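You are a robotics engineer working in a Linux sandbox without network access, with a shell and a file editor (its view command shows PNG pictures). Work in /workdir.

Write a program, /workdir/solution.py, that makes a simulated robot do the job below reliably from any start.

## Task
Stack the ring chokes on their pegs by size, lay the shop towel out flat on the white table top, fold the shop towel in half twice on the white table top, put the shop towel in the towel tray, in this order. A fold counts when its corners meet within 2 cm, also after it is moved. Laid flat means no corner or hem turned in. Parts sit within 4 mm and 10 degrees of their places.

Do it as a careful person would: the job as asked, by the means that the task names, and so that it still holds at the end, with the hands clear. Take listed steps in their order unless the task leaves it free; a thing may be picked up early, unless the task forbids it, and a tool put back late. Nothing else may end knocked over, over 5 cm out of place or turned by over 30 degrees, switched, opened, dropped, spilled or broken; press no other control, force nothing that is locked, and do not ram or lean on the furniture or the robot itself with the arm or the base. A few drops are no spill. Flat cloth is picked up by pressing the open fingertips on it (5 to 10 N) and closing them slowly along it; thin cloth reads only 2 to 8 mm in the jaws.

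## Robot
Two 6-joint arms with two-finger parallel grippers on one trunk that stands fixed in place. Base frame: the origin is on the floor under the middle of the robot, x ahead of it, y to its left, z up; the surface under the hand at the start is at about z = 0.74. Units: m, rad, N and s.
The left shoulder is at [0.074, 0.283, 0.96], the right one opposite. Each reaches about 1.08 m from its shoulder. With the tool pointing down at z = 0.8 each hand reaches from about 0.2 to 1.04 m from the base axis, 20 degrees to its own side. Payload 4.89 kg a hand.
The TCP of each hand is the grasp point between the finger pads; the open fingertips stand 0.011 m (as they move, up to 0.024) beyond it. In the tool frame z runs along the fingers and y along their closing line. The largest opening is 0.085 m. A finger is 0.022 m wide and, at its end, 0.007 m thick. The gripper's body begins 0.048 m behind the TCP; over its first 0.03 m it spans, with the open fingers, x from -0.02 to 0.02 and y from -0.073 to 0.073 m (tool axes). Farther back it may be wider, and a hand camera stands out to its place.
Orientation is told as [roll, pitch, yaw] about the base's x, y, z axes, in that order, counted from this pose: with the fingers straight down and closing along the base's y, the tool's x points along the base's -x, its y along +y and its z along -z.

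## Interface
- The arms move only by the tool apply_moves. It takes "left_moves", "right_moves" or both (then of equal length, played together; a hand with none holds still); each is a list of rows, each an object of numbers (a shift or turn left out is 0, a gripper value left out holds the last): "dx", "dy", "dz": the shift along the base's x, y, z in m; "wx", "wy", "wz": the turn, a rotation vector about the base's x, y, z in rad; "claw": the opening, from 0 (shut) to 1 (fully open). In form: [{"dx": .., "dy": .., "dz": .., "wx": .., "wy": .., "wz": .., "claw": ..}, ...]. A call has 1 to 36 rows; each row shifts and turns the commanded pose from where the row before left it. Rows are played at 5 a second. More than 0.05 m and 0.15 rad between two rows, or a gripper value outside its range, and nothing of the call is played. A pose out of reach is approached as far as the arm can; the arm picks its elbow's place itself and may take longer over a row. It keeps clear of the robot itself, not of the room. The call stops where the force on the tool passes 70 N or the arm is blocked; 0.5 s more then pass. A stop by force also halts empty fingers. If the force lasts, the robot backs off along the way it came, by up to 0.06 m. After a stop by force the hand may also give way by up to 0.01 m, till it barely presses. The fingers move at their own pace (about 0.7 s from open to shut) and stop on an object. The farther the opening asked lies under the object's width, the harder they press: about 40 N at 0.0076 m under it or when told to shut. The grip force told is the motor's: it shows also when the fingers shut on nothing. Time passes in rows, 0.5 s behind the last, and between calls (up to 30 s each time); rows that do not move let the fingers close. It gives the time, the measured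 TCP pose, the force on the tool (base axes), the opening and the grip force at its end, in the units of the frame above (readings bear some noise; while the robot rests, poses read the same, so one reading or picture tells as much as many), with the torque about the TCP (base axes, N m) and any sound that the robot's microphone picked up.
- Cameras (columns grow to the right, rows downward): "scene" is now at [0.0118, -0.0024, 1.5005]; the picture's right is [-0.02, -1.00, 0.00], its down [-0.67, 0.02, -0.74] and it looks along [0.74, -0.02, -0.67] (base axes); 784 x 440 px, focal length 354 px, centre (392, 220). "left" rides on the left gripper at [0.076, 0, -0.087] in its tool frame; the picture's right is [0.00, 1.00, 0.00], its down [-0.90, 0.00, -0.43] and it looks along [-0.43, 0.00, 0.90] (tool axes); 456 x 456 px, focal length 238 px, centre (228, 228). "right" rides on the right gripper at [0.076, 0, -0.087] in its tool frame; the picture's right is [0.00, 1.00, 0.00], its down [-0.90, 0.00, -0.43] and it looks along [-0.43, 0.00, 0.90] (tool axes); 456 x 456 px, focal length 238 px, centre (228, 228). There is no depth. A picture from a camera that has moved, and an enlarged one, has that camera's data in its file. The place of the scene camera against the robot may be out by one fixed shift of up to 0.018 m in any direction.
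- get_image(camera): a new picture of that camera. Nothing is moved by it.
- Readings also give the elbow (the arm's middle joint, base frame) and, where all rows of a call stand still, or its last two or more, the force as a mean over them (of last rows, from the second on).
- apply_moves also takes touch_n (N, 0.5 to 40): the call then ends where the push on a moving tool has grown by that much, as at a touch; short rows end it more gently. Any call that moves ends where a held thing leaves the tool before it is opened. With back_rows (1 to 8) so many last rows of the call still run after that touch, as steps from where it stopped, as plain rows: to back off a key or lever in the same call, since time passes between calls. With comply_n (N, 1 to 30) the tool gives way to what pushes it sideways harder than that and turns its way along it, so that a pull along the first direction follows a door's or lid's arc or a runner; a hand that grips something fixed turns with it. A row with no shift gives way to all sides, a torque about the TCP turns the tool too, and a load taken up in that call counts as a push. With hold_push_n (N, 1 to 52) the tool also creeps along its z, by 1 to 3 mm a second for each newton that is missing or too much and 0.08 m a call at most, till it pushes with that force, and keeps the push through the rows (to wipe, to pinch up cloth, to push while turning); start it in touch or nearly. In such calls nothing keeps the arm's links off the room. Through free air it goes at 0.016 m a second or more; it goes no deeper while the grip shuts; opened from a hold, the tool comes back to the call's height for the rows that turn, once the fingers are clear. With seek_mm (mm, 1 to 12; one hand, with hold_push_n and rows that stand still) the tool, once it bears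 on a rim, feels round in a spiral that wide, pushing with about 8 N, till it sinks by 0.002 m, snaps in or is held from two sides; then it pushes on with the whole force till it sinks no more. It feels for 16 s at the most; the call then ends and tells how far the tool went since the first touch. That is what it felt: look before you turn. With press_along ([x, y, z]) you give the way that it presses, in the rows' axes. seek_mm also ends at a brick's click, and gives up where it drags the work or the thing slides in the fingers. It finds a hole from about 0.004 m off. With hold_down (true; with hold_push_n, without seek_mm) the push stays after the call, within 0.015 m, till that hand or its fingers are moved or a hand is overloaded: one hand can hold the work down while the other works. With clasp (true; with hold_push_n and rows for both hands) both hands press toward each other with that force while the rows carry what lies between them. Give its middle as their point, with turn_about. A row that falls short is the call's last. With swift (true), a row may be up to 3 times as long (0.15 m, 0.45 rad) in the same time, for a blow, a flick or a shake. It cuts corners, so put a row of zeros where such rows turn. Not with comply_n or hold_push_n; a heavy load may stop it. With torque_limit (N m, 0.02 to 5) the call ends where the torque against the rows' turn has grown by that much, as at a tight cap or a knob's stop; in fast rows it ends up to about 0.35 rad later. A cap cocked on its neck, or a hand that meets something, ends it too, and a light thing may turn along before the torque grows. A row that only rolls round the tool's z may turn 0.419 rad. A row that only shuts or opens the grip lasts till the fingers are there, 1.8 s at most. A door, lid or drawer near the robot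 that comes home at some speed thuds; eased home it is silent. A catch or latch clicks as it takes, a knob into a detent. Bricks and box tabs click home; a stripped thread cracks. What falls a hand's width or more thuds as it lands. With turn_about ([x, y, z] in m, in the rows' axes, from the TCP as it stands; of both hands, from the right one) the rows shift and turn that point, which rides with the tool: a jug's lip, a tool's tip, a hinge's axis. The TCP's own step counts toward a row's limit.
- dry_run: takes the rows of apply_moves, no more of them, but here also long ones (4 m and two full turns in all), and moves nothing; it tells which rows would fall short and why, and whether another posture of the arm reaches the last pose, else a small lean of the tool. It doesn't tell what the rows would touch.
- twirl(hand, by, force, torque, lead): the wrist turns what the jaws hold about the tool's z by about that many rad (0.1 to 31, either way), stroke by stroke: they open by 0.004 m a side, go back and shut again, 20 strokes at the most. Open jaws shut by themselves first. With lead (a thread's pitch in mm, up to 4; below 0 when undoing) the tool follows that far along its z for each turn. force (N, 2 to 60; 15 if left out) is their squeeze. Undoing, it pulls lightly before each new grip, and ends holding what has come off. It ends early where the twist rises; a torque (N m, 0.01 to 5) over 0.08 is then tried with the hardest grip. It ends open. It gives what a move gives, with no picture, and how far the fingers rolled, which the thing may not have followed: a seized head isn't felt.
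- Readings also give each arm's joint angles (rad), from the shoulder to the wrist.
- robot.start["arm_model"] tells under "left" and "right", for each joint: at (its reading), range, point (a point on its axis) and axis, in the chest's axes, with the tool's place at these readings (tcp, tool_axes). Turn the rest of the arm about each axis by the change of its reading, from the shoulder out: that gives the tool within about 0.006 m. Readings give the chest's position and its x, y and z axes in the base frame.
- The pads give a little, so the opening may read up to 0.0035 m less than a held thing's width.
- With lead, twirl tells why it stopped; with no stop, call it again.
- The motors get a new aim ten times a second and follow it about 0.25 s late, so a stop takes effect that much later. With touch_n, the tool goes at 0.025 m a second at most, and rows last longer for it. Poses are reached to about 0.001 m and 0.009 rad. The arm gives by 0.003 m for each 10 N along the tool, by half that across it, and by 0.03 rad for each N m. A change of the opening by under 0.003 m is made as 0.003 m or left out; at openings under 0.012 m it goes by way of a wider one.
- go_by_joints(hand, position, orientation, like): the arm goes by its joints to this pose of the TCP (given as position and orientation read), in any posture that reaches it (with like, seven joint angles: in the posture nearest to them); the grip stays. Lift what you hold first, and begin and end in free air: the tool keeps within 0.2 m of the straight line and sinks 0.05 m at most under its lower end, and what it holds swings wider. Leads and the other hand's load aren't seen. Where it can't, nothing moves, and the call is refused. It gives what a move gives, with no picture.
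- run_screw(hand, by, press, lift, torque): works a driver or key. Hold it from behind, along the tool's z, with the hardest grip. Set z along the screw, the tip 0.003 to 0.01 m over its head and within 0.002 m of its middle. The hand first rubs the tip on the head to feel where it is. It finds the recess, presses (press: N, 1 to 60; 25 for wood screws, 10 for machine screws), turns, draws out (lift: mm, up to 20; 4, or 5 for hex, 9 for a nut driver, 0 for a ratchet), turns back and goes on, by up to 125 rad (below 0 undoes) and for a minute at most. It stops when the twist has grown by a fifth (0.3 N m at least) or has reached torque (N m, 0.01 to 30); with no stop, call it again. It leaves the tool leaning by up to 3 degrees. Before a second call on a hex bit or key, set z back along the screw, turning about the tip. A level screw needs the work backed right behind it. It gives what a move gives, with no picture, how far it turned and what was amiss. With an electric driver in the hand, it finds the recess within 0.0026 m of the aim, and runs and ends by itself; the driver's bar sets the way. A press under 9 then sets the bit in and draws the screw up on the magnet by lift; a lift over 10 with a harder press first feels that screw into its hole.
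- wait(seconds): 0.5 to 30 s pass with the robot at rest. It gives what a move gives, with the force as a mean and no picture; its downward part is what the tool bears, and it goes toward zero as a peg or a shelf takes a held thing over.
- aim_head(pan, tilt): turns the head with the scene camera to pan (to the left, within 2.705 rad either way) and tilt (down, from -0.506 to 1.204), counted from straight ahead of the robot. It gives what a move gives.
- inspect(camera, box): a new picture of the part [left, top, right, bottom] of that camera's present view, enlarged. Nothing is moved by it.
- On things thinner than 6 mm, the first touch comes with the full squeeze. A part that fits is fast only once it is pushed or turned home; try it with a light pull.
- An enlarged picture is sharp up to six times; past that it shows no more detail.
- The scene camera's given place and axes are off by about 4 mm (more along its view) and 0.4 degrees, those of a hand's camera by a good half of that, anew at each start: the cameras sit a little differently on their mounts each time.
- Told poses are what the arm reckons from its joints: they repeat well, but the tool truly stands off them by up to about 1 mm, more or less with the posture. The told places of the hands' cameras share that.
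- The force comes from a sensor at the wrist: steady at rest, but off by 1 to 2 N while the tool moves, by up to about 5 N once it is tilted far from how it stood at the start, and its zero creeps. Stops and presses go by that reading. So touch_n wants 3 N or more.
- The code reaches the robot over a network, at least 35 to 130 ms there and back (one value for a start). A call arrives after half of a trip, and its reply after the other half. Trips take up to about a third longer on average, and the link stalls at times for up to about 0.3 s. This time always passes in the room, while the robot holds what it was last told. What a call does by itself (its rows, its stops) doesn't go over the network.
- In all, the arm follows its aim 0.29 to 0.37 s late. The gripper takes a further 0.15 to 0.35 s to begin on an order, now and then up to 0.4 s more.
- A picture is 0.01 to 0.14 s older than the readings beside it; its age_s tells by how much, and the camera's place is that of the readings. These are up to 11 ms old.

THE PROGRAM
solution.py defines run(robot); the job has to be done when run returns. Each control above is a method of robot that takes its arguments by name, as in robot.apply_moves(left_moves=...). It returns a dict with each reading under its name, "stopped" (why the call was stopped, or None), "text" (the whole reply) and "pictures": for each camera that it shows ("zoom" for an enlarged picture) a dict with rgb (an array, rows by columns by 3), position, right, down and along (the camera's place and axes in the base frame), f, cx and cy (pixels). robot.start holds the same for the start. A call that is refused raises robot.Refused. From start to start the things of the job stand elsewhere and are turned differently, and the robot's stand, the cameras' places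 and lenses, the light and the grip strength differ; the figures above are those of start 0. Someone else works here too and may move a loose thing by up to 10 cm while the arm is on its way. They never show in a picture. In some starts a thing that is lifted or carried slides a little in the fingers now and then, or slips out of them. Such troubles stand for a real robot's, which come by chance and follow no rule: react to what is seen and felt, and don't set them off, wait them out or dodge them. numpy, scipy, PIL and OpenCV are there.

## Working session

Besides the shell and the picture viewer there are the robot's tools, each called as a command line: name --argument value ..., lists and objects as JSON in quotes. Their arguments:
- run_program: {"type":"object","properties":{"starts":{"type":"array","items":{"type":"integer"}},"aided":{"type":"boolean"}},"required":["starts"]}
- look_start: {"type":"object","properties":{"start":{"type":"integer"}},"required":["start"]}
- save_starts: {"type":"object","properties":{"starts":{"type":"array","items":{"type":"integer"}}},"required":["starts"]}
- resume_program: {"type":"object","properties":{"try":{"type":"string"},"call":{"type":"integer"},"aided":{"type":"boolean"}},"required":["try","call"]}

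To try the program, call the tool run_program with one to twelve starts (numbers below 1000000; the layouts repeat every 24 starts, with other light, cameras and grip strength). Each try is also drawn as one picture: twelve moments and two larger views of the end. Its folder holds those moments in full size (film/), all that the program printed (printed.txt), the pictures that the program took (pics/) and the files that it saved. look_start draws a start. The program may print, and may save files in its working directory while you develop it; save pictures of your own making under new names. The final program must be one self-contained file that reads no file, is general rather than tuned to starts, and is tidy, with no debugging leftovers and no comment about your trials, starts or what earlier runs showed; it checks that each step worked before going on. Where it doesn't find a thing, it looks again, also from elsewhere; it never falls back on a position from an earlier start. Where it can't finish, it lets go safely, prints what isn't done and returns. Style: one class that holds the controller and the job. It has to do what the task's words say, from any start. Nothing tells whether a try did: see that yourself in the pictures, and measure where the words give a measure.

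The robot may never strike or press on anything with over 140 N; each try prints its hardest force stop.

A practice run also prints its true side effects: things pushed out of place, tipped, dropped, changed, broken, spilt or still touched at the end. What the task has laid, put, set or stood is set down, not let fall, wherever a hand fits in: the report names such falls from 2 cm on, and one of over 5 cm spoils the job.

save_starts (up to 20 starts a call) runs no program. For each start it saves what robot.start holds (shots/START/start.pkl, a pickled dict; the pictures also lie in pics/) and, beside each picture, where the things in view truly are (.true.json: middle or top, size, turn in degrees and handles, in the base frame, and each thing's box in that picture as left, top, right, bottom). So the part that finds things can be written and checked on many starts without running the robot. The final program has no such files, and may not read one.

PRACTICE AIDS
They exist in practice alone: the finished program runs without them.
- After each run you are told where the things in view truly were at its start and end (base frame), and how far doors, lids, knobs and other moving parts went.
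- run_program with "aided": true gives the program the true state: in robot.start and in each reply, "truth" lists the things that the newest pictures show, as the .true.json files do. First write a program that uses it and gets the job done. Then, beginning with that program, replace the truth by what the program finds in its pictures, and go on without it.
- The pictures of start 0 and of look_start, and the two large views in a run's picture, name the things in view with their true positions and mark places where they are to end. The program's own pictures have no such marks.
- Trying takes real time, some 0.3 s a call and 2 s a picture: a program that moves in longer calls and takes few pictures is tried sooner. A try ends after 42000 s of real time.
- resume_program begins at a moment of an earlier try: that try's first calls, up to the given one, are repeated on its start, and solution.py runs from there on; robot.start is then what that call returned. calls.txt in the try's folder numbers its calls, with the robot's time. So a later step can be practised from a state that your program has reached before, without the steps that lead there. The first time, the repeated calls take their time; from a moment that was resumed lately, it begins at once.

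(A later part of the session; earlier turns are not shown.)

run_program --starts '[0]' --aided true

```text
start 0: the program ran to its end; ended at 12 s after 13 calls; force stops 0; side effects: none; picture: runs/003_start0/film.png
truly, at the start (base frame, m): large ring choke middle [0.66, 0.425, 0.749], turned 59.0 degrees; large ring choke middle [0.755, 0.327, 0.749], turned -101.0 degrees; large ring choke middle [0.776, 0.099, 0.749], turned -94.0 degrees; medium ring choke middle [0.668, 0.302, 0.748], turned -71.0 degrees; medium ring choke middle [0.684, 0.082, 0.748], turned -166.0 degrees; medium ring choke middle [0.979, 0.407, 0.748], turned 124.0 degrees; small ring choke middle [0.643, 0.179, 0.746], turned -84.0 degrees; small ring choke middle [0.78, 0.436, 0.746], turned -174.0 degrees; small ring choke middle [0.809, 0.217, 0.746], turned -11.0 degrees; shop towel middle [0.862, -0.163, 0.746], its own corners [[0.658, -0.142, 0.741], [0.777, -0.345, 0.741], [1.069, -0.196, 0.741], [0.963, -0.005, 0.741]], 46% lying open; white table top top [0.89, -0.13, 0.74], turned -90.0 degrees; towel tray top [0.795, -0.535, 0.744], turned -90.0 degrees
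truly, at the end (base frame, m): large ring choke middle [0.66, 0.425, 0.749], turned 59.0 degrees; large ring choke middle [0.755, 0.327, 0.749], turned -101.0 degrees; large ring choke middle [0.776, 0.099, 0.749], turned -94.0 degrees; medium ring choke middle [0.668, 0.302, 0.748], turned -71.0 degrees; medium ring choke middle [0.684, 0.082, 0.748], turned -166.0 degrees; medium ring choke middle [0.979, 0.407, 0.748], turned 124.0 degrees; small ring choke middle [0.643, 0.179, 0.746], turned -84.0 degrees; small ring choke middle [0.78, 0.436, 0.746], turned -174.0 degrees; small ring choke middle [0.809, 0.217, 0.746], turned -11.0 degrees; shop towel middle [0.862, -0.163, 0.746], its own corners [[0.658, -0.142, 0.741], [0.777, -0.345, 0.741], [1.069, -0.196, 0.741], [0.963, -0.005, 0.741]], 46% lying open; white table top top [0.89, -0.13, 0.74], turned -90.0 degrees; towel tray top [0.795, -0.535, 0.744], turned -90.0 degrees; towel tray middle [0.795, -0.535, 0.757], turned -90.0 degrees
9, 1.3101]
right_position: [0.8048, -0.1845, 1.0261]
right_orientation: [-0.003, 0.318, 0.0]
right_force: [-0.5, -0.3, -1.0]
right_wrist_torque: [0.06, 0.0, -0.04]
right_gripper_width: 0.0851
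right_grasp_force: 0.2
right_joint angles: [0.122, 1.124, 0.0, 0.07, 0.88, 1.536, 0.117]
right_elbow: [0.44, -0.3659, 1.143]
right hand out of reach, approached as far as the arm can: row 7 (row 7: joint 3 at its end (1 is at the shoulder); short by 0.042 m and 0.052 rad)
right joints allow a turn about the tool's z of: [2.793, -3.142]
chest position: [-0.0002, -0.0001, 0.96]
chest axes: [[1.0, 0.0001, 0.0001], [-0.0001, 1.0, 0.0], [-0.0001, 0.0, 1.0]]
head pan, tilt: [-0.024, 0.733]
dict_keys(['stopped', 'text', 't', 'left_position', 'left_orientation', 'left_force', 'left_wrist_torque', 'left_gripper_width', 'left_grasp_force', 'left_joint angles', 'left_elbow', 'right_position', 'right_orientation', 'right_force', 'right_wrist_torque', 'right_gripper_width', 'right_grasp_force', 'right_joint angles', 'right_elbow', 'right hand out of reach, approached as far as the arm can', "right joints allow a turn about the tool's z of", 'chest position', 'chest axes', 'head pan, tilt', 'truth', 'pictures']) []
t: 12.2
left_position: [0.701, 0.4188, 0.8002]
left_orientation: [0.0, 0.0, 0.0]
left_force: [0.1, 0.0, 0.1]
left_wrist_torque: [0.01, 0.01, -0.01]
left_gripper_width: 0.0851
left_grasp_force: 0.1
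left_joint angles: [-0.209, 0.602, 0.0, 1.721, 2.323, 1.571, -0.209]
left_elbow: [0.2969, 0.4629, 1.3101]
right_position: [0.7193, -0.1999, 0.8501]
right_orientation: [0.005, -0.302, -0.001]
right_force: [1.4, 0.6, 0.5]
right_wrist_torque: [-0.09, 0.21, -0.01]
right_gripper_width: 0.0851
right_grasp_force: 0.0
right_joint angles: [0.141, 0.569, 0.0, 1.747, 2.616, 1.607, 0.136]
right_elbow: [0.2862, -0.3811, 1.318]
right joints allow a turn about the tool's z of: [2.793, -3.142]
chest position: [-0.0001, -0.0001, 0.96]
chest axes: [[1.0, -0.0001, 0.0], [0.0001, 1.0, 0.0], [0.0, 0.0, 1.0]]
head pan, tilt: [-0.024, 0.733]
dict_keys(['stopped', 'text', 't', 'left_position', 'left_orientation', 'left_force', 'left_wrist_torque', 'left_gripper_width', 'left_grasp_force', 'left_joint angles', 'left_elbow', 'right_position', 'right_orientation', 'right_force', 'right_wrist_torque', 'right_gripper_width', 'right_grasp_force', 'right_joint angles', 'right_elbow', "right joints allow a turn about the tool's z of", 'chest position', 'chest axes', 'head pan, tilt', 'truth', 'pictures']) []
```

```bash
cd /workdir && ls -R runs/003_start0; cat runs/003_start0/calls.txt; grep -v "^right_\|^left_\|^chest\|^head" runs/003_start0/printed.txt | cut -c1-900
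```

```text
runs/003_start0:
calls.txt
film
film.png
pics
printed.txt
solution.py

runs/003_start0/film:
00_0s.png
01_0s.png
02_0s.png
03_7s.png
04_7s.png
05_7s.png
06_7s.png
07_7s.png
08_7s.png
09_12s.png
10_12s.png
11_12s.png

runs/003_start0/pics:
000_left.json
000_left.png
000_right.json
000_right.png
000_scene.json
000_scene.png
001_zoom.json
001_zoom.png
002_zoom.json
002_zoom.png
004_left.json
004_left.png
006_left.json
006_left.png
007_zoom.json
007_zoom.png
010_left.json
010_left.png
012_right.json
012_right.png
014_right.json
014_right.png
1 0.1 s inspect
2 0.2 s inspect
3 2.4 s apply_moves
4 2.5 s get_image
5 4.5 s apply_moves
6 4.6 s get_image
7 4.8 s inspect
8 7.4 s apply_moves
9 7.5 s get_image
10 9.9 s apply_moves
11 10.0 s get_image
12 12.2 s apply_moves
13 12.3 s get_image
[{'name': 'large ring choke', 'centre': [0.66, 0.425, 0.749], 'size': [0.056, 0.053, 0.018], 'yaw': 59.0, 'tilt': 0, 'foot_top_z': [0.74, 0.758]}, {'name': 'large ring choke', 'centre': [0.755, 0.327, 0.749], 'size': [0.056, 0.053, 0.018], 'yaw': -101.0, 'tilt': 0, 'foot_top_z': [0.74, 0.758]}, {'name': 'large ring choke', 'centre': [0.776, 0.099, 0.749], 'size': [0.056, 0.053, 0.018], 'yaw': -94.0, 'tilt': 0, 'foot_top_z': [0.74, 0.758]}, {'name': 'medium ring choke', 'centre': [0.668, 0.302, 0.748], 'size': [0.045, 0.042, 0.016], 'yaw': -71.0, 'tilt': 0, 'foot_top_z': [0.74, 0.756]}, {'name': 'medium ring choke', 'centre': [0.684, 0.082, 0.748], 'size': [0.045, 0.042, 0.016], 'yaw': -166.0, 'tilt': 0, 'foot_top_z': [0.74, 0.756]}, {'name': 'medium ring choke', 'centre': [0.979, 0.407, 0.748], 'size': [0.045, 0.042, 0.016], 'yaw': 124.0, 'tilt': 0, 'foot_top_z': [0.74, 0.756]}, {'name':
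5.50 times; it has an f, cx and cy of its own dict_keys(['stopped', 'text', '5.50 times; it has an f, cx and cy of its own', 'truth', 'pictures'])
t: 2.4
left joints allow a turn about the tool's z of: [2.967, -2.967]
dict_keys(['stopped', 'text', 't', 'left_position', 'left_orientation', 'left_force', 'left_wrist_torque', 'left_gripper_width', 'left_grasp_force', 'left_joint angles', 'left_elbow', 'right_position', 'right_orientation', 'right_force', 'right_wrist_torque', 'right_gripper_width', 'right_grasp_force', 'right_joint angles', 'right_elbow', "left joints allow a turn about the tool's z of", 'chest position', 'chest axes', 'head pan, tilt', 'truth', 'pictures']) []
taken [{'name': 'large ring choke', 'centre': [0.66, 0.425, 0.749], 'size': [0.056, 0.053, 0.018], 'yaw': 59.0, 'tilt': 0, 'foot_top_z': [0.74, 0.758]}, {'name': 'large ring choke', 'centre': [0.755, 0.327, 0.749], 'size': [0.056, 0.053, 0.018], 'yaw': -101.0, 'tilt': 0, 'foot_top_z': [0.74, 0.758]}, {'name': 'large ring choke', 'centre': [0.776, 0.099, 0.749], 'size': [0.056, 0.053, 0.018], 'yaw': -94.0, 'tilt': 0, 'foot_top_z': [0.74, 0.758]}, {'name': 'medium ring choke', 'centre': [0.668, 0.302, 0.748], 'size': [0.045, 0.042, 0.016], 'yaw': -71.0, 'tilt': 0, 'foot_top_z': [0.74, 0.756]}, {'name': 'medium ring choke', 'centre': [0.684, 0.082, 0.748], 'size': [0.045, 0.042, 0.016], 'yaw': -166.0, 'tilt': 0, 'foot_top_z': [0.74, 0.756]}, {'name': 'medium ring choke', 'centre': [0.979, 0.407, 0.748], 'size': [0.045, 0.042, 0.016], 'yaw': 124.0, 'tilt': 0, 'foot_top_z': [0.74, 0.756]}, {'
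t: 4.5
left joints allow a turn about the tool's z of: [2.967, -2.967]
dict_keys(['stopped', 'text', 't', 'left_position', 'left_orientation', 'left_force', 'left_wrist_torque', 'left_gripper_width', 'left_grasp_force', 'left_joint angles', 'left_elbow', 'right_position', 'right_orientation', 'right_force', 'right_wrist_torque', 'right_gripper_width', 'right_grasp_force', 'right_joint angles', 'right_elbow', "left joints allow a turn about the tool's z of", 'chest position', 'chest axes', 'head pan, tilt', 'truth', 'pictures']) []
t: 7.4
left joints allow a turn about the tool's z of: [2.793, -3.142]
dict_keys(['stopped', 'text', 't', 'left_position', 'left_orientation', 'left_force', 'left_wrist_torque', 'left_gripper_width', 'left_grasp_force', 'left_joint angles', 'left_elbow', 'right_position', 'right_orientation', 'right_force', 'right_wrist_torque', 'right_gripper_width', 'right_grasp_force', 'right_joint angles', 'right_elbow', "left joints allow a turn about the tool's z of", 'chest position', 'chest axes', 'head pan, tilt', 'truth', 'pictures']) []
t: 9.9
right hand out of reach, approached as far as the arm can: row 7 (row 7: joint 3 at its end (1 is at the shoulder); short by 0.042 m and 0.052 rad)
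right joints allow a turn about the tool's z of: [2.793, -3.142]
dict_keys(['stopped', 'text', 't', 'left_position', 'left_orientation', 'left_force', 'left_wrist_torque', 'left_gripper_width', 'left_grasp_force', 'left_joint angles', 'left_elbow', 'right_position', 'right_orientation', 'right_force', 'right_wrist_torque', 'right_gripper_width', 'right_grasp_force', 'right_joint angles', 'right_elbow', 'right hand out of reach, approached as far as the arm can', "right joints allow a turn about the tool's z of", 'chest position', 'chest axes', 'head pan, tilt', 'truth', 'pictures']) []
t: 12.2
right joints allow a turn about the tool's z of: [2.793, -3.142]
dict_keys(['stopped', 'text', 't', 'left_position', 'left_orientation', 'left_force', 'left_wrist_torque', 'left_gripper_width', 'left_grasp_force', 'left_joint angles', 'left_elbow', 'right_position', 'right_orientation', 'right_force', 'right_wrist_torque', 'right_gripper_width', 'right_grasp_force', 'right_joint angles', 'right_elbow', "right joints allow a turn about the tool's z of", 'chest position', 'chest axes', 'head pan, tilt', 'truth', 'pictures']) []
```

View /workdir/runs/003_start0/film.png

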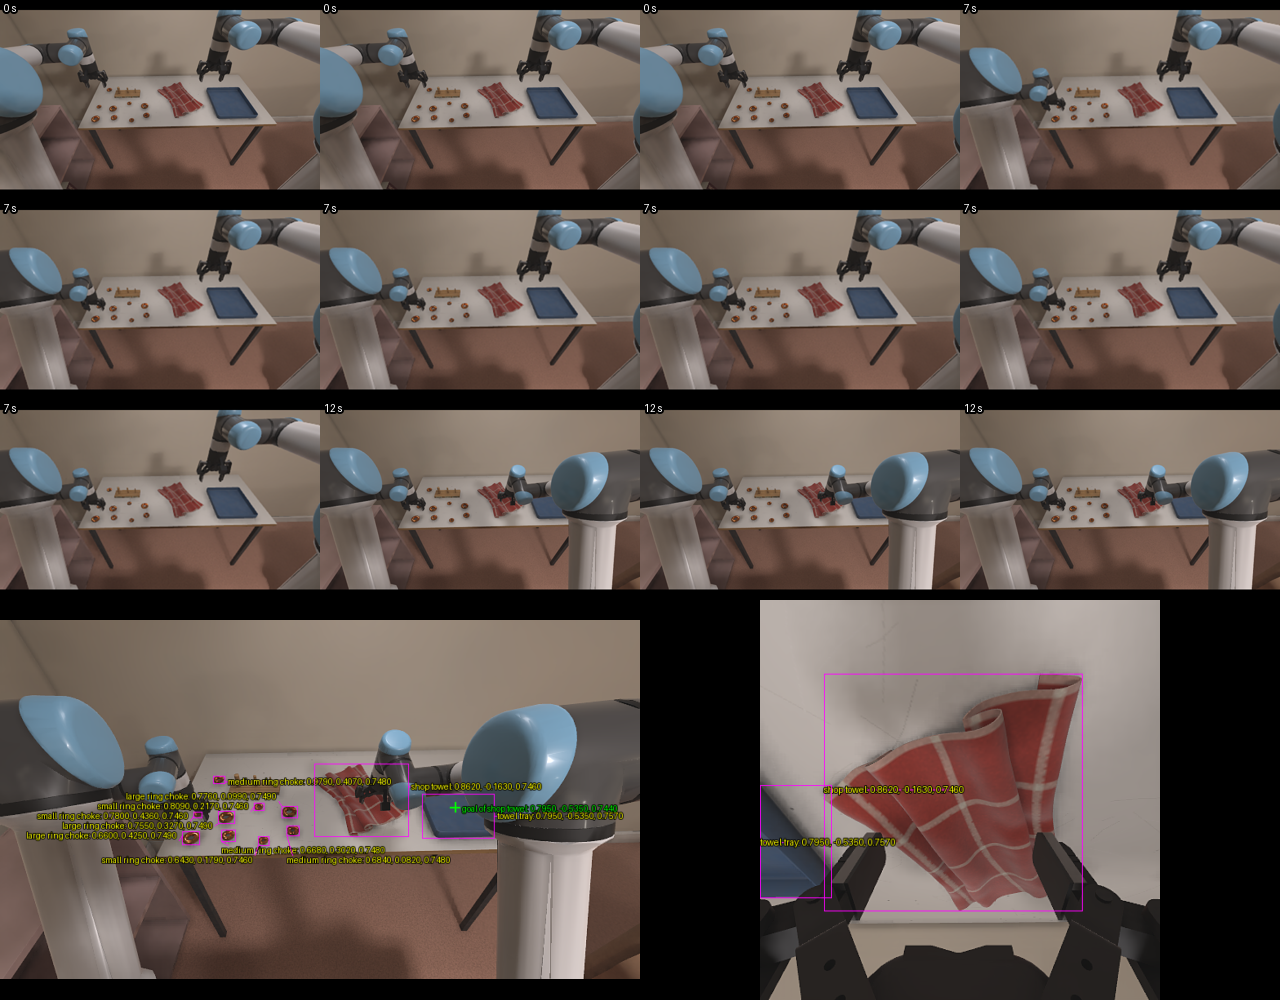

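View /workdir/runs/003_start0/pics/001_zoom.png

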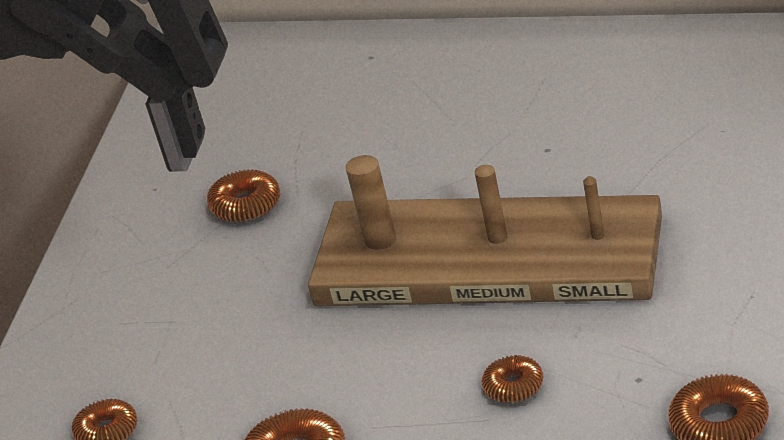

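View /workdir/runs/003_start0/pics/002_zoom.png

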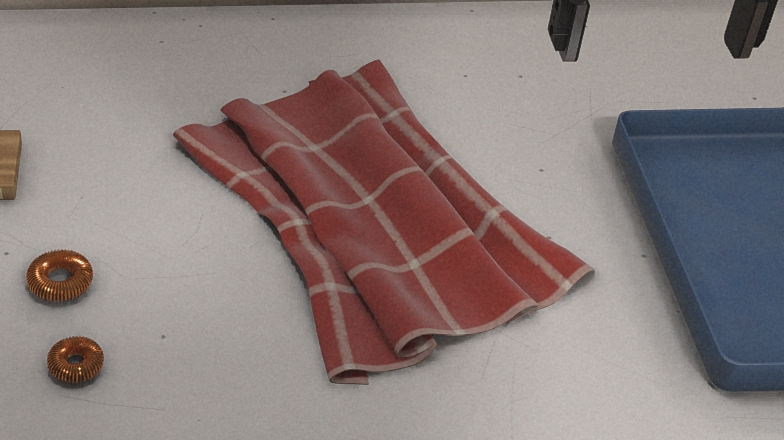

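```bash
cd /workdir && cat > dev/cat.py <<'E'
import sys, cv2, numpy as np
# usage: cat.py out ncols height files...
out,nc,h=sys.argv[1],int(sys.argv[2]),int(sys.argv[3])
ims=[]
for f in sys.argv[4:]:
    im=cv2.imread(f); s=h/im.shape[0]
    im=cv2.resize(im,None,fx=s,fy=s,interpolation=cv2.INTER_AREA if s<1 else cv2.INTER_CUBIC)
    cv2.putText(im,'/'.join(f.split('/')[-3::2])[-30:],(3,14),0,0.45,(0,255,255),1)
    ims.append(im)
w=max(i.shape[1] for i in ims)
ims=[cv2.copyMakeBorder(i,0,h-i.shape[0],0,w-i.shape[1],0) for i in ims]
while len(ims)%nc: ims.append(np.zeros_like(ims[0]))
cv2.imwrite(out,np.vstack([np.hstack(ims[i:i+nc]) for i in range(0,len(ims),nc)]))
E
P=runs/003_start0/pics; python3 dev/cat.py dev/v.png 3 500 $P/004_left.png $P/006_left.png $P/007_zoom.png $P/010_left.png $P/012_right.png $P/014_right.png; cat $P/001_zoom.json $P/007_zoom.json; python3 -c "
import cv2
for f in ['001','002','007']: print(cv2.imread('$P/'+f+'_zoom.png').shape)"
```

```text
{"position": [0.0119, -0.0024, 1.5005], "right": [-0.0242, -0.9997, 0.0], "down": [-0.6689, 0.0162, -0.7431], "along": [0.7429, -0.018, -0.6691], "f": 1949.8, "cx": 925.5, "cy": 330.0, "age_s": 0.043}{"position": [0.7652, 0.2498, 0.9277], "right": [-0.0007, 1.0, 0.0], "down": [0.9026, 0.0006, 0.4304], "along": [0.4304, 0.0004, -0.9026], "f": 423.8, "cx": 228.0, "cy": 228.0, "age_s": 0.023}(440, 784, 3)
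(440, 784, 3)
(456, 456, 3)
```

View /workdir/dev/v.png

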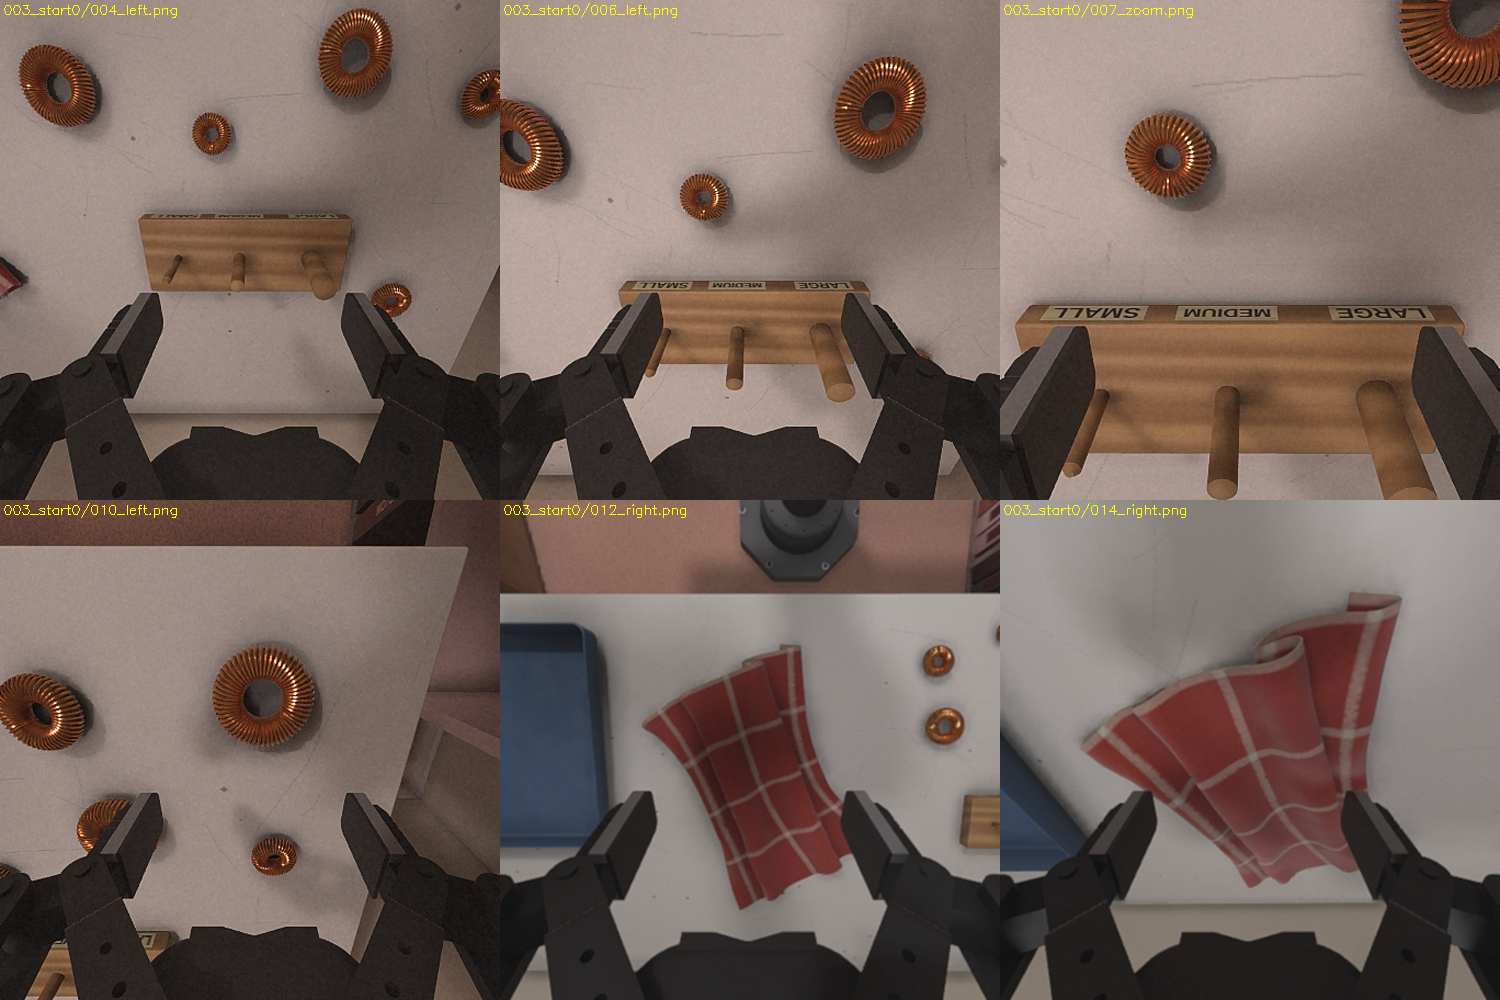

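```bash
cd /workdir && cat > dev/kin.py <<'E'
import pickle, numpy as np, json
from scipy.spatial.transform import Rotation as Rot
def cam(f):
    c=json.load(open(f)); return {k:(np.array(v) if isinstance(v,list) else v) for k,v in c.items()}
def ray(c,u,v):
    d=c['along']+c['right']*(u-c['cx'])/c['f']+c['down']*(v-c['cy'])/c['f']; return d/np.linalg.norm(d)
def plane(c,u,v,z):
    d=ray(c,u,v); return c['position']+d*(z-c['position'][2])/d[2]
def tri(obs):
    A=np.zeros((3,3));b=np.zeros(3)
    for c,u,v in obs:
        d=ray(c,u,v);M=np.eye(3)-np.outer(d,d);A+=M;b+=M@c['position']
    return np.linalg.solve(A,b)
if __name__=='__main__':
    P='runs/003_start0/pics/'
    z=cam(P+'001_zoom.json'); a=cam(P+'004_left.json'); b=cam(P+'006_left.json')
    s=456/500
    for nm,zt,zb,at,bt,ab,bb in [('L',(362,163),(380,240),(324,291),(840-500,392),(314,258),(823-500,331)),('M',(485,171),(497,237),(237,286),(735-500,384),(238,257),(738-500,330)),('S',(590,180),(597,235),(168,280),(651-500,374),(178,258),(667-500,331))]:
        print(nm,tri([(z,*zt),(a,at[0]*s,at[1]*s),(b,bt[0]*s,bt[1]*s)]),tri([(a,at[0]*s,at[1]*s),(b,bt[0]*s,bt[1]*s)]),tri([(z,*zb),(a,ab[0]*s,ab[1]*s),(b,bb[0]*s,bb[1]*s)]))
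    for u,v in [(333,201),(660,196),(655,279),(309,285)]: print(plane(z,u,v,0.76))
    allr=[]
    for s in range(24):
        t=json.load(open(f'shots/{s}/pics/000_scene.true.json'))['things']
        R=np.array([x['centre'][:2]+[x['size'][0]/2] for x in t if 'choke' in x['name']])
        D=np.linalg.norm(R[:,None,:2]-R[None,:,:2],axis=2)-R[:,None,2]-R[None,:,2]+np.eye(len(R))*9
        d=pickle.load(open(f'shots/{s}/start.pkl','rb'))
        print(s,'x',R[:,0].min(),R[:,0].max(),'y',R[:,1].min(),R[:,1].max(),'gap %.3f'%D.min(),'reach %.3f'%np.linalg.norm(R[:,:2]-[.06,.42],axis=1).max(),{x['size'][0] for x in t if 'choke' in x['name']},max(x['tilt'] for x in t if 'choke' in x['name']),d['left_position'],d['right_position'],d['pictures']['scene']['f'],d['pictures']['left']['f'],d['pictures']['scene']['position'])
E
python3 dev/kin.py
```

```text
L [0.92089072 0.30560473 0.81691827] [0.92405544 0.30927176 0.81252232] [0.92107308 0.30834339 0.76049874]
M [0.92899675 0.2374255  0.80261012] [0.92239473 0.23955359 0.8079051 ] [0.92459906 0.23692268 0.75562577]
S [0.92973031 0.17614    0.79350268] [0.92069976 0.18140761 0.80147216] [0.92735753 0.17608169 0.75345069]
[0.96092319 0.33768505 0.76      ]
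[0.96104172 0.13780115 0.76      ]
[0.88244263 0.13468272 0.76      ]
[0.88192895 0.33575463 0.76      ]
0 x 0.643 0.979 y 0.082 0.436 gap 0.040 reach 0.919 {0.056, 0.045, 0.035} 0 [0.6819, 0.3486, 1.009] [0.5853, -0.256, 1.1059] 354.5 237.9 [ 0.0118 -0.0024  1.5005]
1 x 0.63 0.912 y 0.035 0.432 gap 0.033 reach 0.881 {0.056, 0.045, 0.035} 0 [0.5548, 0.2243, 1.0766] [0.6599, -0.2377, 1.0772] 365.1 237.9 [ 0.0117 -0.003   1.5002]
2 x 0.633 0.836 y 0.046 0.426 gap 0.027 reach 0.825 {0.056, 0.045, 0.035} 0 [0.6115, 0.2344, 1.0668] [0.5852, -0.2469, 1.0109] 281.8 237.9 [ 0.0093 -0.0114  1.4971]
3 x 0.647 0.829 y 0.07 0.452 gap 0.032 reach 0.777 {0.056, 0.045, 0.035} 0 [0.5788, 0.197, 1.0121] [0.5576, -0.2796, 1.0971] 272.2 237.9 [ 0.0114 -0.0092  1.5003]
4 x 0.645 1.008 y 0.059 0.464 gap 0.037 reach 0.950 {0.056, 0.045, 0.035} 0 [0.5617, 0.2195, 1.0152] [0.6049, -0.2911, 1.0521] 263.4 237.9 [ 0.012  -0.0045  1.5008]
5 x 0.647 0.844 y 0.09 0.394 gap 0.033 reach 0.814 {0.056, 0.045, 0.035} 0 [0.5528, 0.2332, 1.0705] [0.5867, -0.2534, 1.1061] 310.5 237.9 [ 0.0099 -0.0084  1.4977]
6 x 0.653 0.9 y 0.084 0.42 gap 0.026 reach 0.905 {0.056, 0.045, 0.035} 0 [0.5183, 0.2139, 1.0474] [0.513, -0.2254, 1.1104] 323.1 237.9 [ 0.0152 -0.0108  1.5082]
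7 x 0.656 0.886 y 0.019 0.408 gap 0.032 reach 0.842 {0.056, 0.045, 0.035} 0 [0.5423, 0.2627, 1.0098] [0.5302, -0.1818, 1.0319] 291.5 237.9 [ 0.0102 -0.      1.4975]
8 x 0.622 0.832 y 0.03 0.455 gap 0.031 reach 0.818 {0.056, 0.045, 0.035} 0 [0.6741, 0.3684, 1.0318] [0.5687, -0.2823, 1.0567] 301.7 237.9 [ 0.0108 -0.0108  1.4997]
9 x 0.665 0.944 y 0.049 0.416 gap 0.023 reach 0.884 {0.056, 0.045, 0.035} 0 [0.6495, 0.3141, 1.0816] [0.6822, -0.2571, 1.0178] 273.8 237.9 [ 0.0096 -0.0087  1.4972]
10 x 0.632 0.845 y 0.074 0.425 gap 0.030 reach 0.790 {0.056, 0.045, 0.035} 0 [0.6373, 0.2749, 1.0924] [0.7033, -0.3023, 1.0329] 299.2 237.9 [ 0.0121 -0.0029  1.501 ]
11 x 0.639 0.967 y 0.039 0.39 gap 0.017 reach 0.907 {0.056, 0.045, 0.035} 0 [0.5755, 0.2358, 1.1137] [0.6285, -0.2578, 1.1131] 300.5 237.9 [ 0.0096 -0.0114  1.4975]
12 x 0.642 0.82 y 0.04 0.381 gap 0.028 reach 0.790 {0.056, 0.045, 0.035} 0 [0.6909, 0.3408, 1.0363] [0.6143, -0.2584, 1.1107] 352.9 237.9 [ 0.0114 -0.0071  1.5001]
13 x 0.644 0.854 y 0.045 0.44 gap 0.027 reach 0.799 {0.056, 0.045, 0.035} 0 [0.6174, 0.3339, 1.0427] [0.6569, -0.348, 1.0655] 349.3 237.9 [ 0.0109 -0.0085  1.4995]
14 x 0.62 0.856 y 0.059 0.444 gap 0.036 reach 0.796 {0.056, 0.045, 0.035} 0 [0.6757, 0.2434, 1.0509] [0.5349, -0.1667, 1.0352] 322.0 237.9 [ 0.0091 -0.0115  1.4968]
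15 x 0.63 0.849 y 0.12 0.431 gap 0.020 reach 0.844 {0.056, 0.045, 0.035} 0 [0.5774, 0.3089, 1.0999] [0.6182, -0.2141, 1.0746] 356.5 237.9 [ 0.0167 -0.0155  1.5131]
16 x 0.642 0.832 y 0.03 0.394 gap 0.040 reach 0.849 {0.056, 0.045, 0.035} 0 [0.5584, 0.2896, 1.0698] [0.5132, -0.225, 1.059] 263.1 237.9 [ 0.0074 -0.0131  1.4944]
17 x 0.641 0.918 y 0.111 0.468 gap 0.041 reach 0.912 {0.056, 0.045, 0.035} 0 [0.5523, 0.2992, 1.0579] [0.6207, -0.2859, 1.063] 295.5 237.9 [ 0.0124 -0.0047  1.5016]
18 x 0.642 0.842 y 0.065 0.45 gap 0.024 reach 0.842 {0.056, 0.045, 0.035} 0 [0.5937, 0.2739, 1.0701] [0.6589, -0.2303, 1.0399] 309.8 237.9 [ 0.0106 -0.009   1.499 ]
19 x 0.643 0.916 y 0.023 0.408 gap 0.024 reach 0.917 {0.056, 0.045, 0.035} 0 [0.5337, 0.171, 1.1179] [0.5754, -0.291, 1.0915] 306.3 237.9 [ 0.011  -0.0019  1.499 ]
20 x 0.637 0.857 y 0.019 0.406 gap 0.041 reach 0.892 {0.056, 0.045, 0.035} 0 [0.5243, 0.1979, 1.0586] [0.6469, -0.3037, 1.0659] 325.6 237.9 [ 0.01   -0.0105  1.498 ]
21 x 0.636 0.927 y 0.089 0.394 gap 0.036 reach 0.867 {0.056, 0.045, 0.035} 0 [0.6093, 0.2072, 1.0599] [0.5282, -0.1875, 1.1137] 340.5 237.9 [ 0.0098 -0.0091  1.4976]
22 x 0.631 0.835 y 0.022 0.421 gap 0.030 reach 0.835 {0.056, 0.045, 0.035} 0 [0.5182, 0.2143, 1.06] [0.6973, -0.3109, 1.0414] 344.1 237.9 [ 0.0119 -0.0034  1.5006]
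23 x 0.647 0.897 y 0.106 0.489 gap 0.026 reach 0.894 {0.056, 0.045, 0.035} 0 [0.5137, 0.2243, 1.0871] [0.521, -0.2064, 1.103] 305.3 237.9 [ 0.0114 -0.008   1.5001]
```

```bash
cd /workdir && cat > dev/base.py <<'E'
import numpy as np, cv2, time
from scipy.spatial.transform import Rotation as Rot
def RZ(a): return Rot.from_rotvec([0,0,a])
def lean(yaw,tilt=0.0,toward=0.0):
    """yaw about z then lean so that fingertips point toward azimuth `toward`"""
    ax=np.array([np.sin(toward),-np.cos(toward),0.0])
    return Rot.from_rotvec(ax*tilt)*RZ(yaw)
class B:
    def __init__(s,robot):
        s.robot=robot; s.r=robot.start; s.truth=robot.start.get('truth')
        if 'left_position' not in s.r: s.r=robot.wait(seconds=0.5)
        s.claw={h:min(1,s.r[h+'_gripper_width']/0.085) for h in('left','right')}
    def pos(s,h): return np.array(s.r[h+'_position'])
    def rot(s,h): return Rot.from_euler('xyz',s.r[h+'_orientation'])
    def call(s,**k):
        s.r=s.robot.apply_moves(**k)
        if s.r['stopped']: print('  stopped:',s.r['stopped'])
        for l in s.r['text'].split('\n'):
            if 'out of reach' in l or 'sound' in l or 'kept' in l or 'clear' in l: print('  ',l)
        return s.r
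    def path(s,step=0.04,**k):
        """left=[(p,R,claw),...]"""
        hs=[h for h in('left','right') if k.get(h)]
        W={h:k.pop(h) for h in hs}
        cur={h:(s.pos(h),s.rot(h)) for h in hs}; rows={h:[] for h in hs}
        for i in range(len(W[hs[0]])):
            n=1;D={}
            for h in hs:
                w=W[h][i]; p=cur[h][0] if w[0] is None else np.array(w[0],float); R=w[1] if len(w)>1 and w[1] is not None else cur[h][1]
                d=p-cur[h][0]; v=(R*cur[h][1].inv()).as_rotvec(); D[h]=(d,v,w[2] if len(w)>2 else None); cur[h]=(p,R)
                n=max(n,int(np.ceil(np.linalg.norm(d)/step)),int(np.ceil(np.linalg.norm(v)/0.14)))
            for h in hs:
                d,v,c=D[h]; row=dict(zip(('dx','dy','dz','wx','wy','wz'),map(float,np.r_[d,v]/n)))
                if c is not None: row['claw']=float(c); s.claw[h]=c
                rows[h]+=[row]*n
        for i in range(0,len(rows[hs[0]]),36):
            s.call(**{h+'_moves':rows[h][i:i+36] for h in hs},**k)
            if s.r['stopped']: break
    def go(s,h,p,R=None,claw=None,**k): s.path(**{h:[(p,R,claw)]},**k)
    def st(s,h,tag=''):
        r=s.r; print(tag,h,'t',r['t'],r[h+'_position'],r[h+'_orientation'],'F',r[h+'_force'],'w',r[h+'_gripper_width'],'g',r[h+'_grasp_force'])
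    def zoom(s,c,half=0.3):
        p=s.robot.start['pictures']['scene'] if 'scene' in s.robot.start.get('pictures',{}) else None
        if p is None:
            if not hasattr(s,'sc'): s.sc=s.robot.get_image(camera='scene')['pictures']['scene']
            p=s.sc
        d=np.array(c)-p['position']; z=d@p['along']; u=p['cx']+p['f']*(d@p['right'])/z; v=p['cy']+p['f']*(d@p['down'])/z; w=p['f']*half/z
        r=s.robot.inspect(camera='scene',box=[int(u-w),int(v-w*440/784),int(u+w),int(v+w*440/784)]); s.truth=r.get('truth'); return r['pictures']['zoom']
    def towel(s):
        for t in s.truth or []:
            if t['name']=='shop towel': return t
    def pt(s,tag=''):
        t=s.towel(); print(tag,t and {k:t[k] for k in t if k not in('name','corners','box')})
E
cat > dev/e1.py <<'E'
def run(robot):
    b=B(robot); b.pt()
    C=np.array(b.towel()['own_corners'])
    c=C[1]; e1=C[2]-C[1]; e1/=np.linalg.norm(e1); e2=np.array([-e1[1],e1[0],0])
    yaw=np.arctan2(e1[1],e1[0])
    p=c+0.02*e1+0.02*e2
    b.go('right',[p[0],p[1],0.80],lean(yaw),0.45); b.st('right',str(p))
    b.go('right',[p[0],p[1],0.775]); b.st('right')
    b.go('right',[p[0],p[1],0.75],touch_n=4,step=0.004); b.st('right','touch')
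    robot.get_image(camera='right')
    b.call(right_moves=[{'claw':float(c)} for c in np.linspace(0.45,0,12)]+[{}]*2,hold_push_n=7); b.st('right','closed')
    robot.get_image(camera='right')
    q=b.pos('right')
    b.go('right',q+[0,0,0.05],step=0.01); b.st('right','lift')
    robot.get_image(camera='right'); b.zoom(q,0.15); b.pt()
    b.go('right',q+[0,0,0.35],step=0.03); b.st('right','lift')
    robot.get_image(camera='right'); b.zoom(q+[0,0,0.15],0.4); b.pt()
    b.go('right',q+[0,0.1,0.50],step=0.03); b.st('right','lift')
    b.zoom(q+[0,0.1,0.25],0.5); b.pt()
E
cat dev/base.py dev/e1.py > solution.py
```

```text
(no output)
```

run_program --starts '[0]' --aided true

```text
start 0: the program ran to its end; ended at 17 s after 14 calls; force stops 0; side effects: shop towel is still touched; picture: runs/004_start0/film.png
truly, at the start (base frame, m): large ring choke middle [0.66, 0.425, 0.749], turned 59.0 degrees; large ring choke middle [0.755, 0.327, 0.749], turned -101.0 degrees; large ring choke middle [0.776, 0.099, 0.749], turned -94.0 degrees; medium ring choke middle [0.668, 0.302, 0.748], turned -71.0 degrees; medium ring choke middle [0.684, 0.082, 0.748], turned -166.0 degrees; medium ring choke middle [0.979, 0.407, 0.748], turned 124.0 degrees; small ring choke middle [0.643, 0.179, 0.746], turned -84.0 degrees; small ring choke middle [0.78, 0.436, 0.746], turned -174.0 degrees; small ring choke middle [0.809, 0.217, 0.746], turned -11.0 degrees; shop towel middle [0.862, -0.163, 0.746], its own corners [[0.658, -0.142, 0.741], [0.777, -0.345, 0.741], [1.069, -0.196, 0.741], [0.963, -0.005, 0.741]], 46% lying open; white table top top [0.89, -0.13, 0.74], turned -90.0 degrees; towel tray top [0.795, -0.535, 0.744], turned -90.0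 degrees
truly, at the end (base frame, m): large ring choke middle [0.66, 0.425, 0.749], turned 59.0 degrees; large ring choke middle [0.755, 0.327, 0.749], turned -101.0 degrees; large ring choke middle [0.776, 0.099, 0.749], turned -94.0 degrees; medium ring choke middle [0.668, 0.302, 0.748], turned -71.0 degrees; medium ring choke middle [0.684, 0.082, 0.748], turned -166.0 degrees; medium ring choke middle [0.979, 0.407, 0.748], turned 124.0 degrees; small ring choke middle [0.643, 0.179, 0.746], turned -84.0 degrees; small ring choke middle [0.78, 0.436, 0.746], turned -174.0 degrees; small ring choke middle [0.809, 0.217, 0.746], turned -11.0 degrees; shop towel middle [0.808, -0.223, 0.956], its own corners [[0.764, -0.271, 0.786], [0.769, -0.257, 1.209], [0.797, -0.216, 0.927], [0.924, -0.195, 0.749]], 16% lying open; white table top top [0.89, -0.13, 0.74], turned -90.0 degrees; towel tray top [0.795, -0.535, 0.744], turned -90.0 degrees
 {'centre': [0.862, -0.163, 0.746], 'top_z': 0.764, 'own_corners': [[0.658, -0.142, 0.741], [0.777, -0.345, 0.741], [1.069, -0.196, 0.741], [0.963, -0.005, 0.741]], 'lies_open': 0.46}
[ 0.78572434 -0.31809487  0.741     ] right t 2.7 [0.7855, -0.3181, 0.8002] [-0.001, 0.0, 0.47] F [0.2, 0.3, 0.0] w 0.0384 g 0.1
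 right t 3.7 [0.7857, -0.3181, 0.7744] [-0.001, -0.002, 0.468] F [0.0, 0.1, 0.1] w 0.0384 g 0.1
  stopped: stopped in row 6 (right hand): the force on the tool changed by as much as was asked; the commanded pose now lies on the row's line, as far along as the tool got
touch right t 5.4 [0.7858, -0.3183, 0.7638] [-0.001, -0.002, 0.468] F [-0.3, 0.1, 1.1] w 0.0384 g 0.0
closed right t 9.2 [0.786, -0.3181, 0.7649] [0.003, -0.002, 0.469] F [1.5, -0.6, 6.2] w 0.0024 g 23.8
lift right t 11.3 [0.7855, -0.3178, 0.8115] [0.004, 0.002, 0.469] F [0.3, 0.4, 0.0] w 0.0024 g 23.4
 {'centre': [0.863, -0.166, 0.748], 'top_z': 0.802, 'own_corners': [[0.658, -0.142, 0.741], [0.769, -0.336, 0.787], [1.069, -0.193, 0.741], [0.963, -0.005, 0.741]], 'lies_open': 0.47}
lift right t 14.4 [0.7852, -0.318, 1.1156] [0.004, 0.002, 0.469] F [0.3, -0.2, -0.9] w 0.0024 g 23.5
 {'centre': [0.822, -0.257, 0.857], 'top_z': 1.106, 'own_corners': [[0.665, -0.25, 0.741], [0.769, -0.335, 1.091], [0.785, -0.334, 0.805], [0.973, -0.133, 0.741]], 'lies_open': 0.33}
   right hand out of reach, approached as far as the arm can: row 5 (row 5: joint 3 at its end (1 is at the shoulder); short by 0.008 m and 0.0 rad)
lift right t 16.4 [0.7854, -0.2391, 1.2323] [-0.002, -0.003, 0.47] F [0.3, -0.4, -0.6] w 0.0024 g 24.3
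 {'centre': [0.808, -0.223, 0.956], 'top_z': 1.223, 'own_corners': [[0.772, -0.27, 0.785], [0.769, -0.257, 1.209], [0.798, -0.214, 0.927], [0.924, -0.195, 0.749]], 'lies_open': 0.15}
```

```bash
cd /workdir; R=$(ls -d runs/* | tail -1); cat $R/printed.txt; python3 dev/cat.py dev/v.png 3 400 $(ls $R/pics/*.png | grep -v 000_)
```

```text
 {'centre': [0.862, -0.163, 0.746], 'top_z': 0.764, 'own_corners': [[0.658, -0.142, 0.741], [0.777, -0.345, 0.741], [1.069, -0.196, 0.741], [0.963, -0.005, 0.741]], 'lies_open': 0.46}
[ 0.78572434 -0.31809487  0.741     ] right t 2.7 [0.7855, -0.3181, 0.8002] [-0.001, 0.0, 0.47] F [0.2, 0.3, 0.0] w 0.0384 g 0.1
 right t 3.7 [0.7857, -0.3181, 0.7744] [-0.001, -0.002, 0.468] F [0.0, 0.1, 0.1] w 0.0384 g 0.1
  stopped: stopped in row 6 (right hand): the force on the tool changed by as much as was asked; the commanded pose now lies on the row's line, as far along as the tool got
touch right t 5.4 [0.7858, -0.3183, 0.7638] [-0.001, -0.002, 0.468] F [-0.3, 0.1, 1.1] w 0.0384 g 0.0
closed right t 9.2 [0.786, -0.3181, 0.7649] [0.003, -0.002, 0.469] F [1.5, -0.6, 6.2] w 0.0024 g 23.8
lift right t 11.3 [0.7855, -0.3178, 0.8115] [0.004, 0.002, 0.469] F [0.3, 0.4, 0.0] w 0.0024 g 23.4
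 {'centre': [0.863, -0.166, 0.748], 'top_z': 0.802, 'own_corners': [[0.658, -0.142, 0.741], [0.769, -0.336, 0.787], [1.069, -0.193, 0.741], [0.963, -0.005, 0.741]], 'lies_open': 0.47}
lift right t 14.4 [0.7852, -0.318, 1.1156] [0.004, 0.002, 0.469] F [0.3, -0.2, -0.9] w 0.0024 g 23.5
 {'centre': [0.822, -0.257, 0.857], 'top_z': 1.106, 'own_corners': [[0.665, -0.25, 0.741], [0.769, -0.335, 1.091], [0.785, -0.334, 0.805], [0.973, -0.133, 0.741]], 'lies_open': 0.33}
   right hand out of reach, approached as far as the arm can: row 5 (row 5: joint 3 at its end (1 is at the shoulder); short by 0.008 m and 0.0 rad)
lift right t 16.4 [0.7854, -0.2391, 1.2323] [-0.002, -0.003, 0.47] F [0.3, -0.4, -0.6] w 0.0024 g 24.3
 {'centre': [0.808, -0.223, 0.956], 'top_z': 1.223, 'own_corners': [[0.772, -0.27, 0.785], [0.769, -0.257, 1.209], [0.798, -0.214, 0.927], [0.924, -0.195, 0.749]], 'lies_open': 0.15}
```

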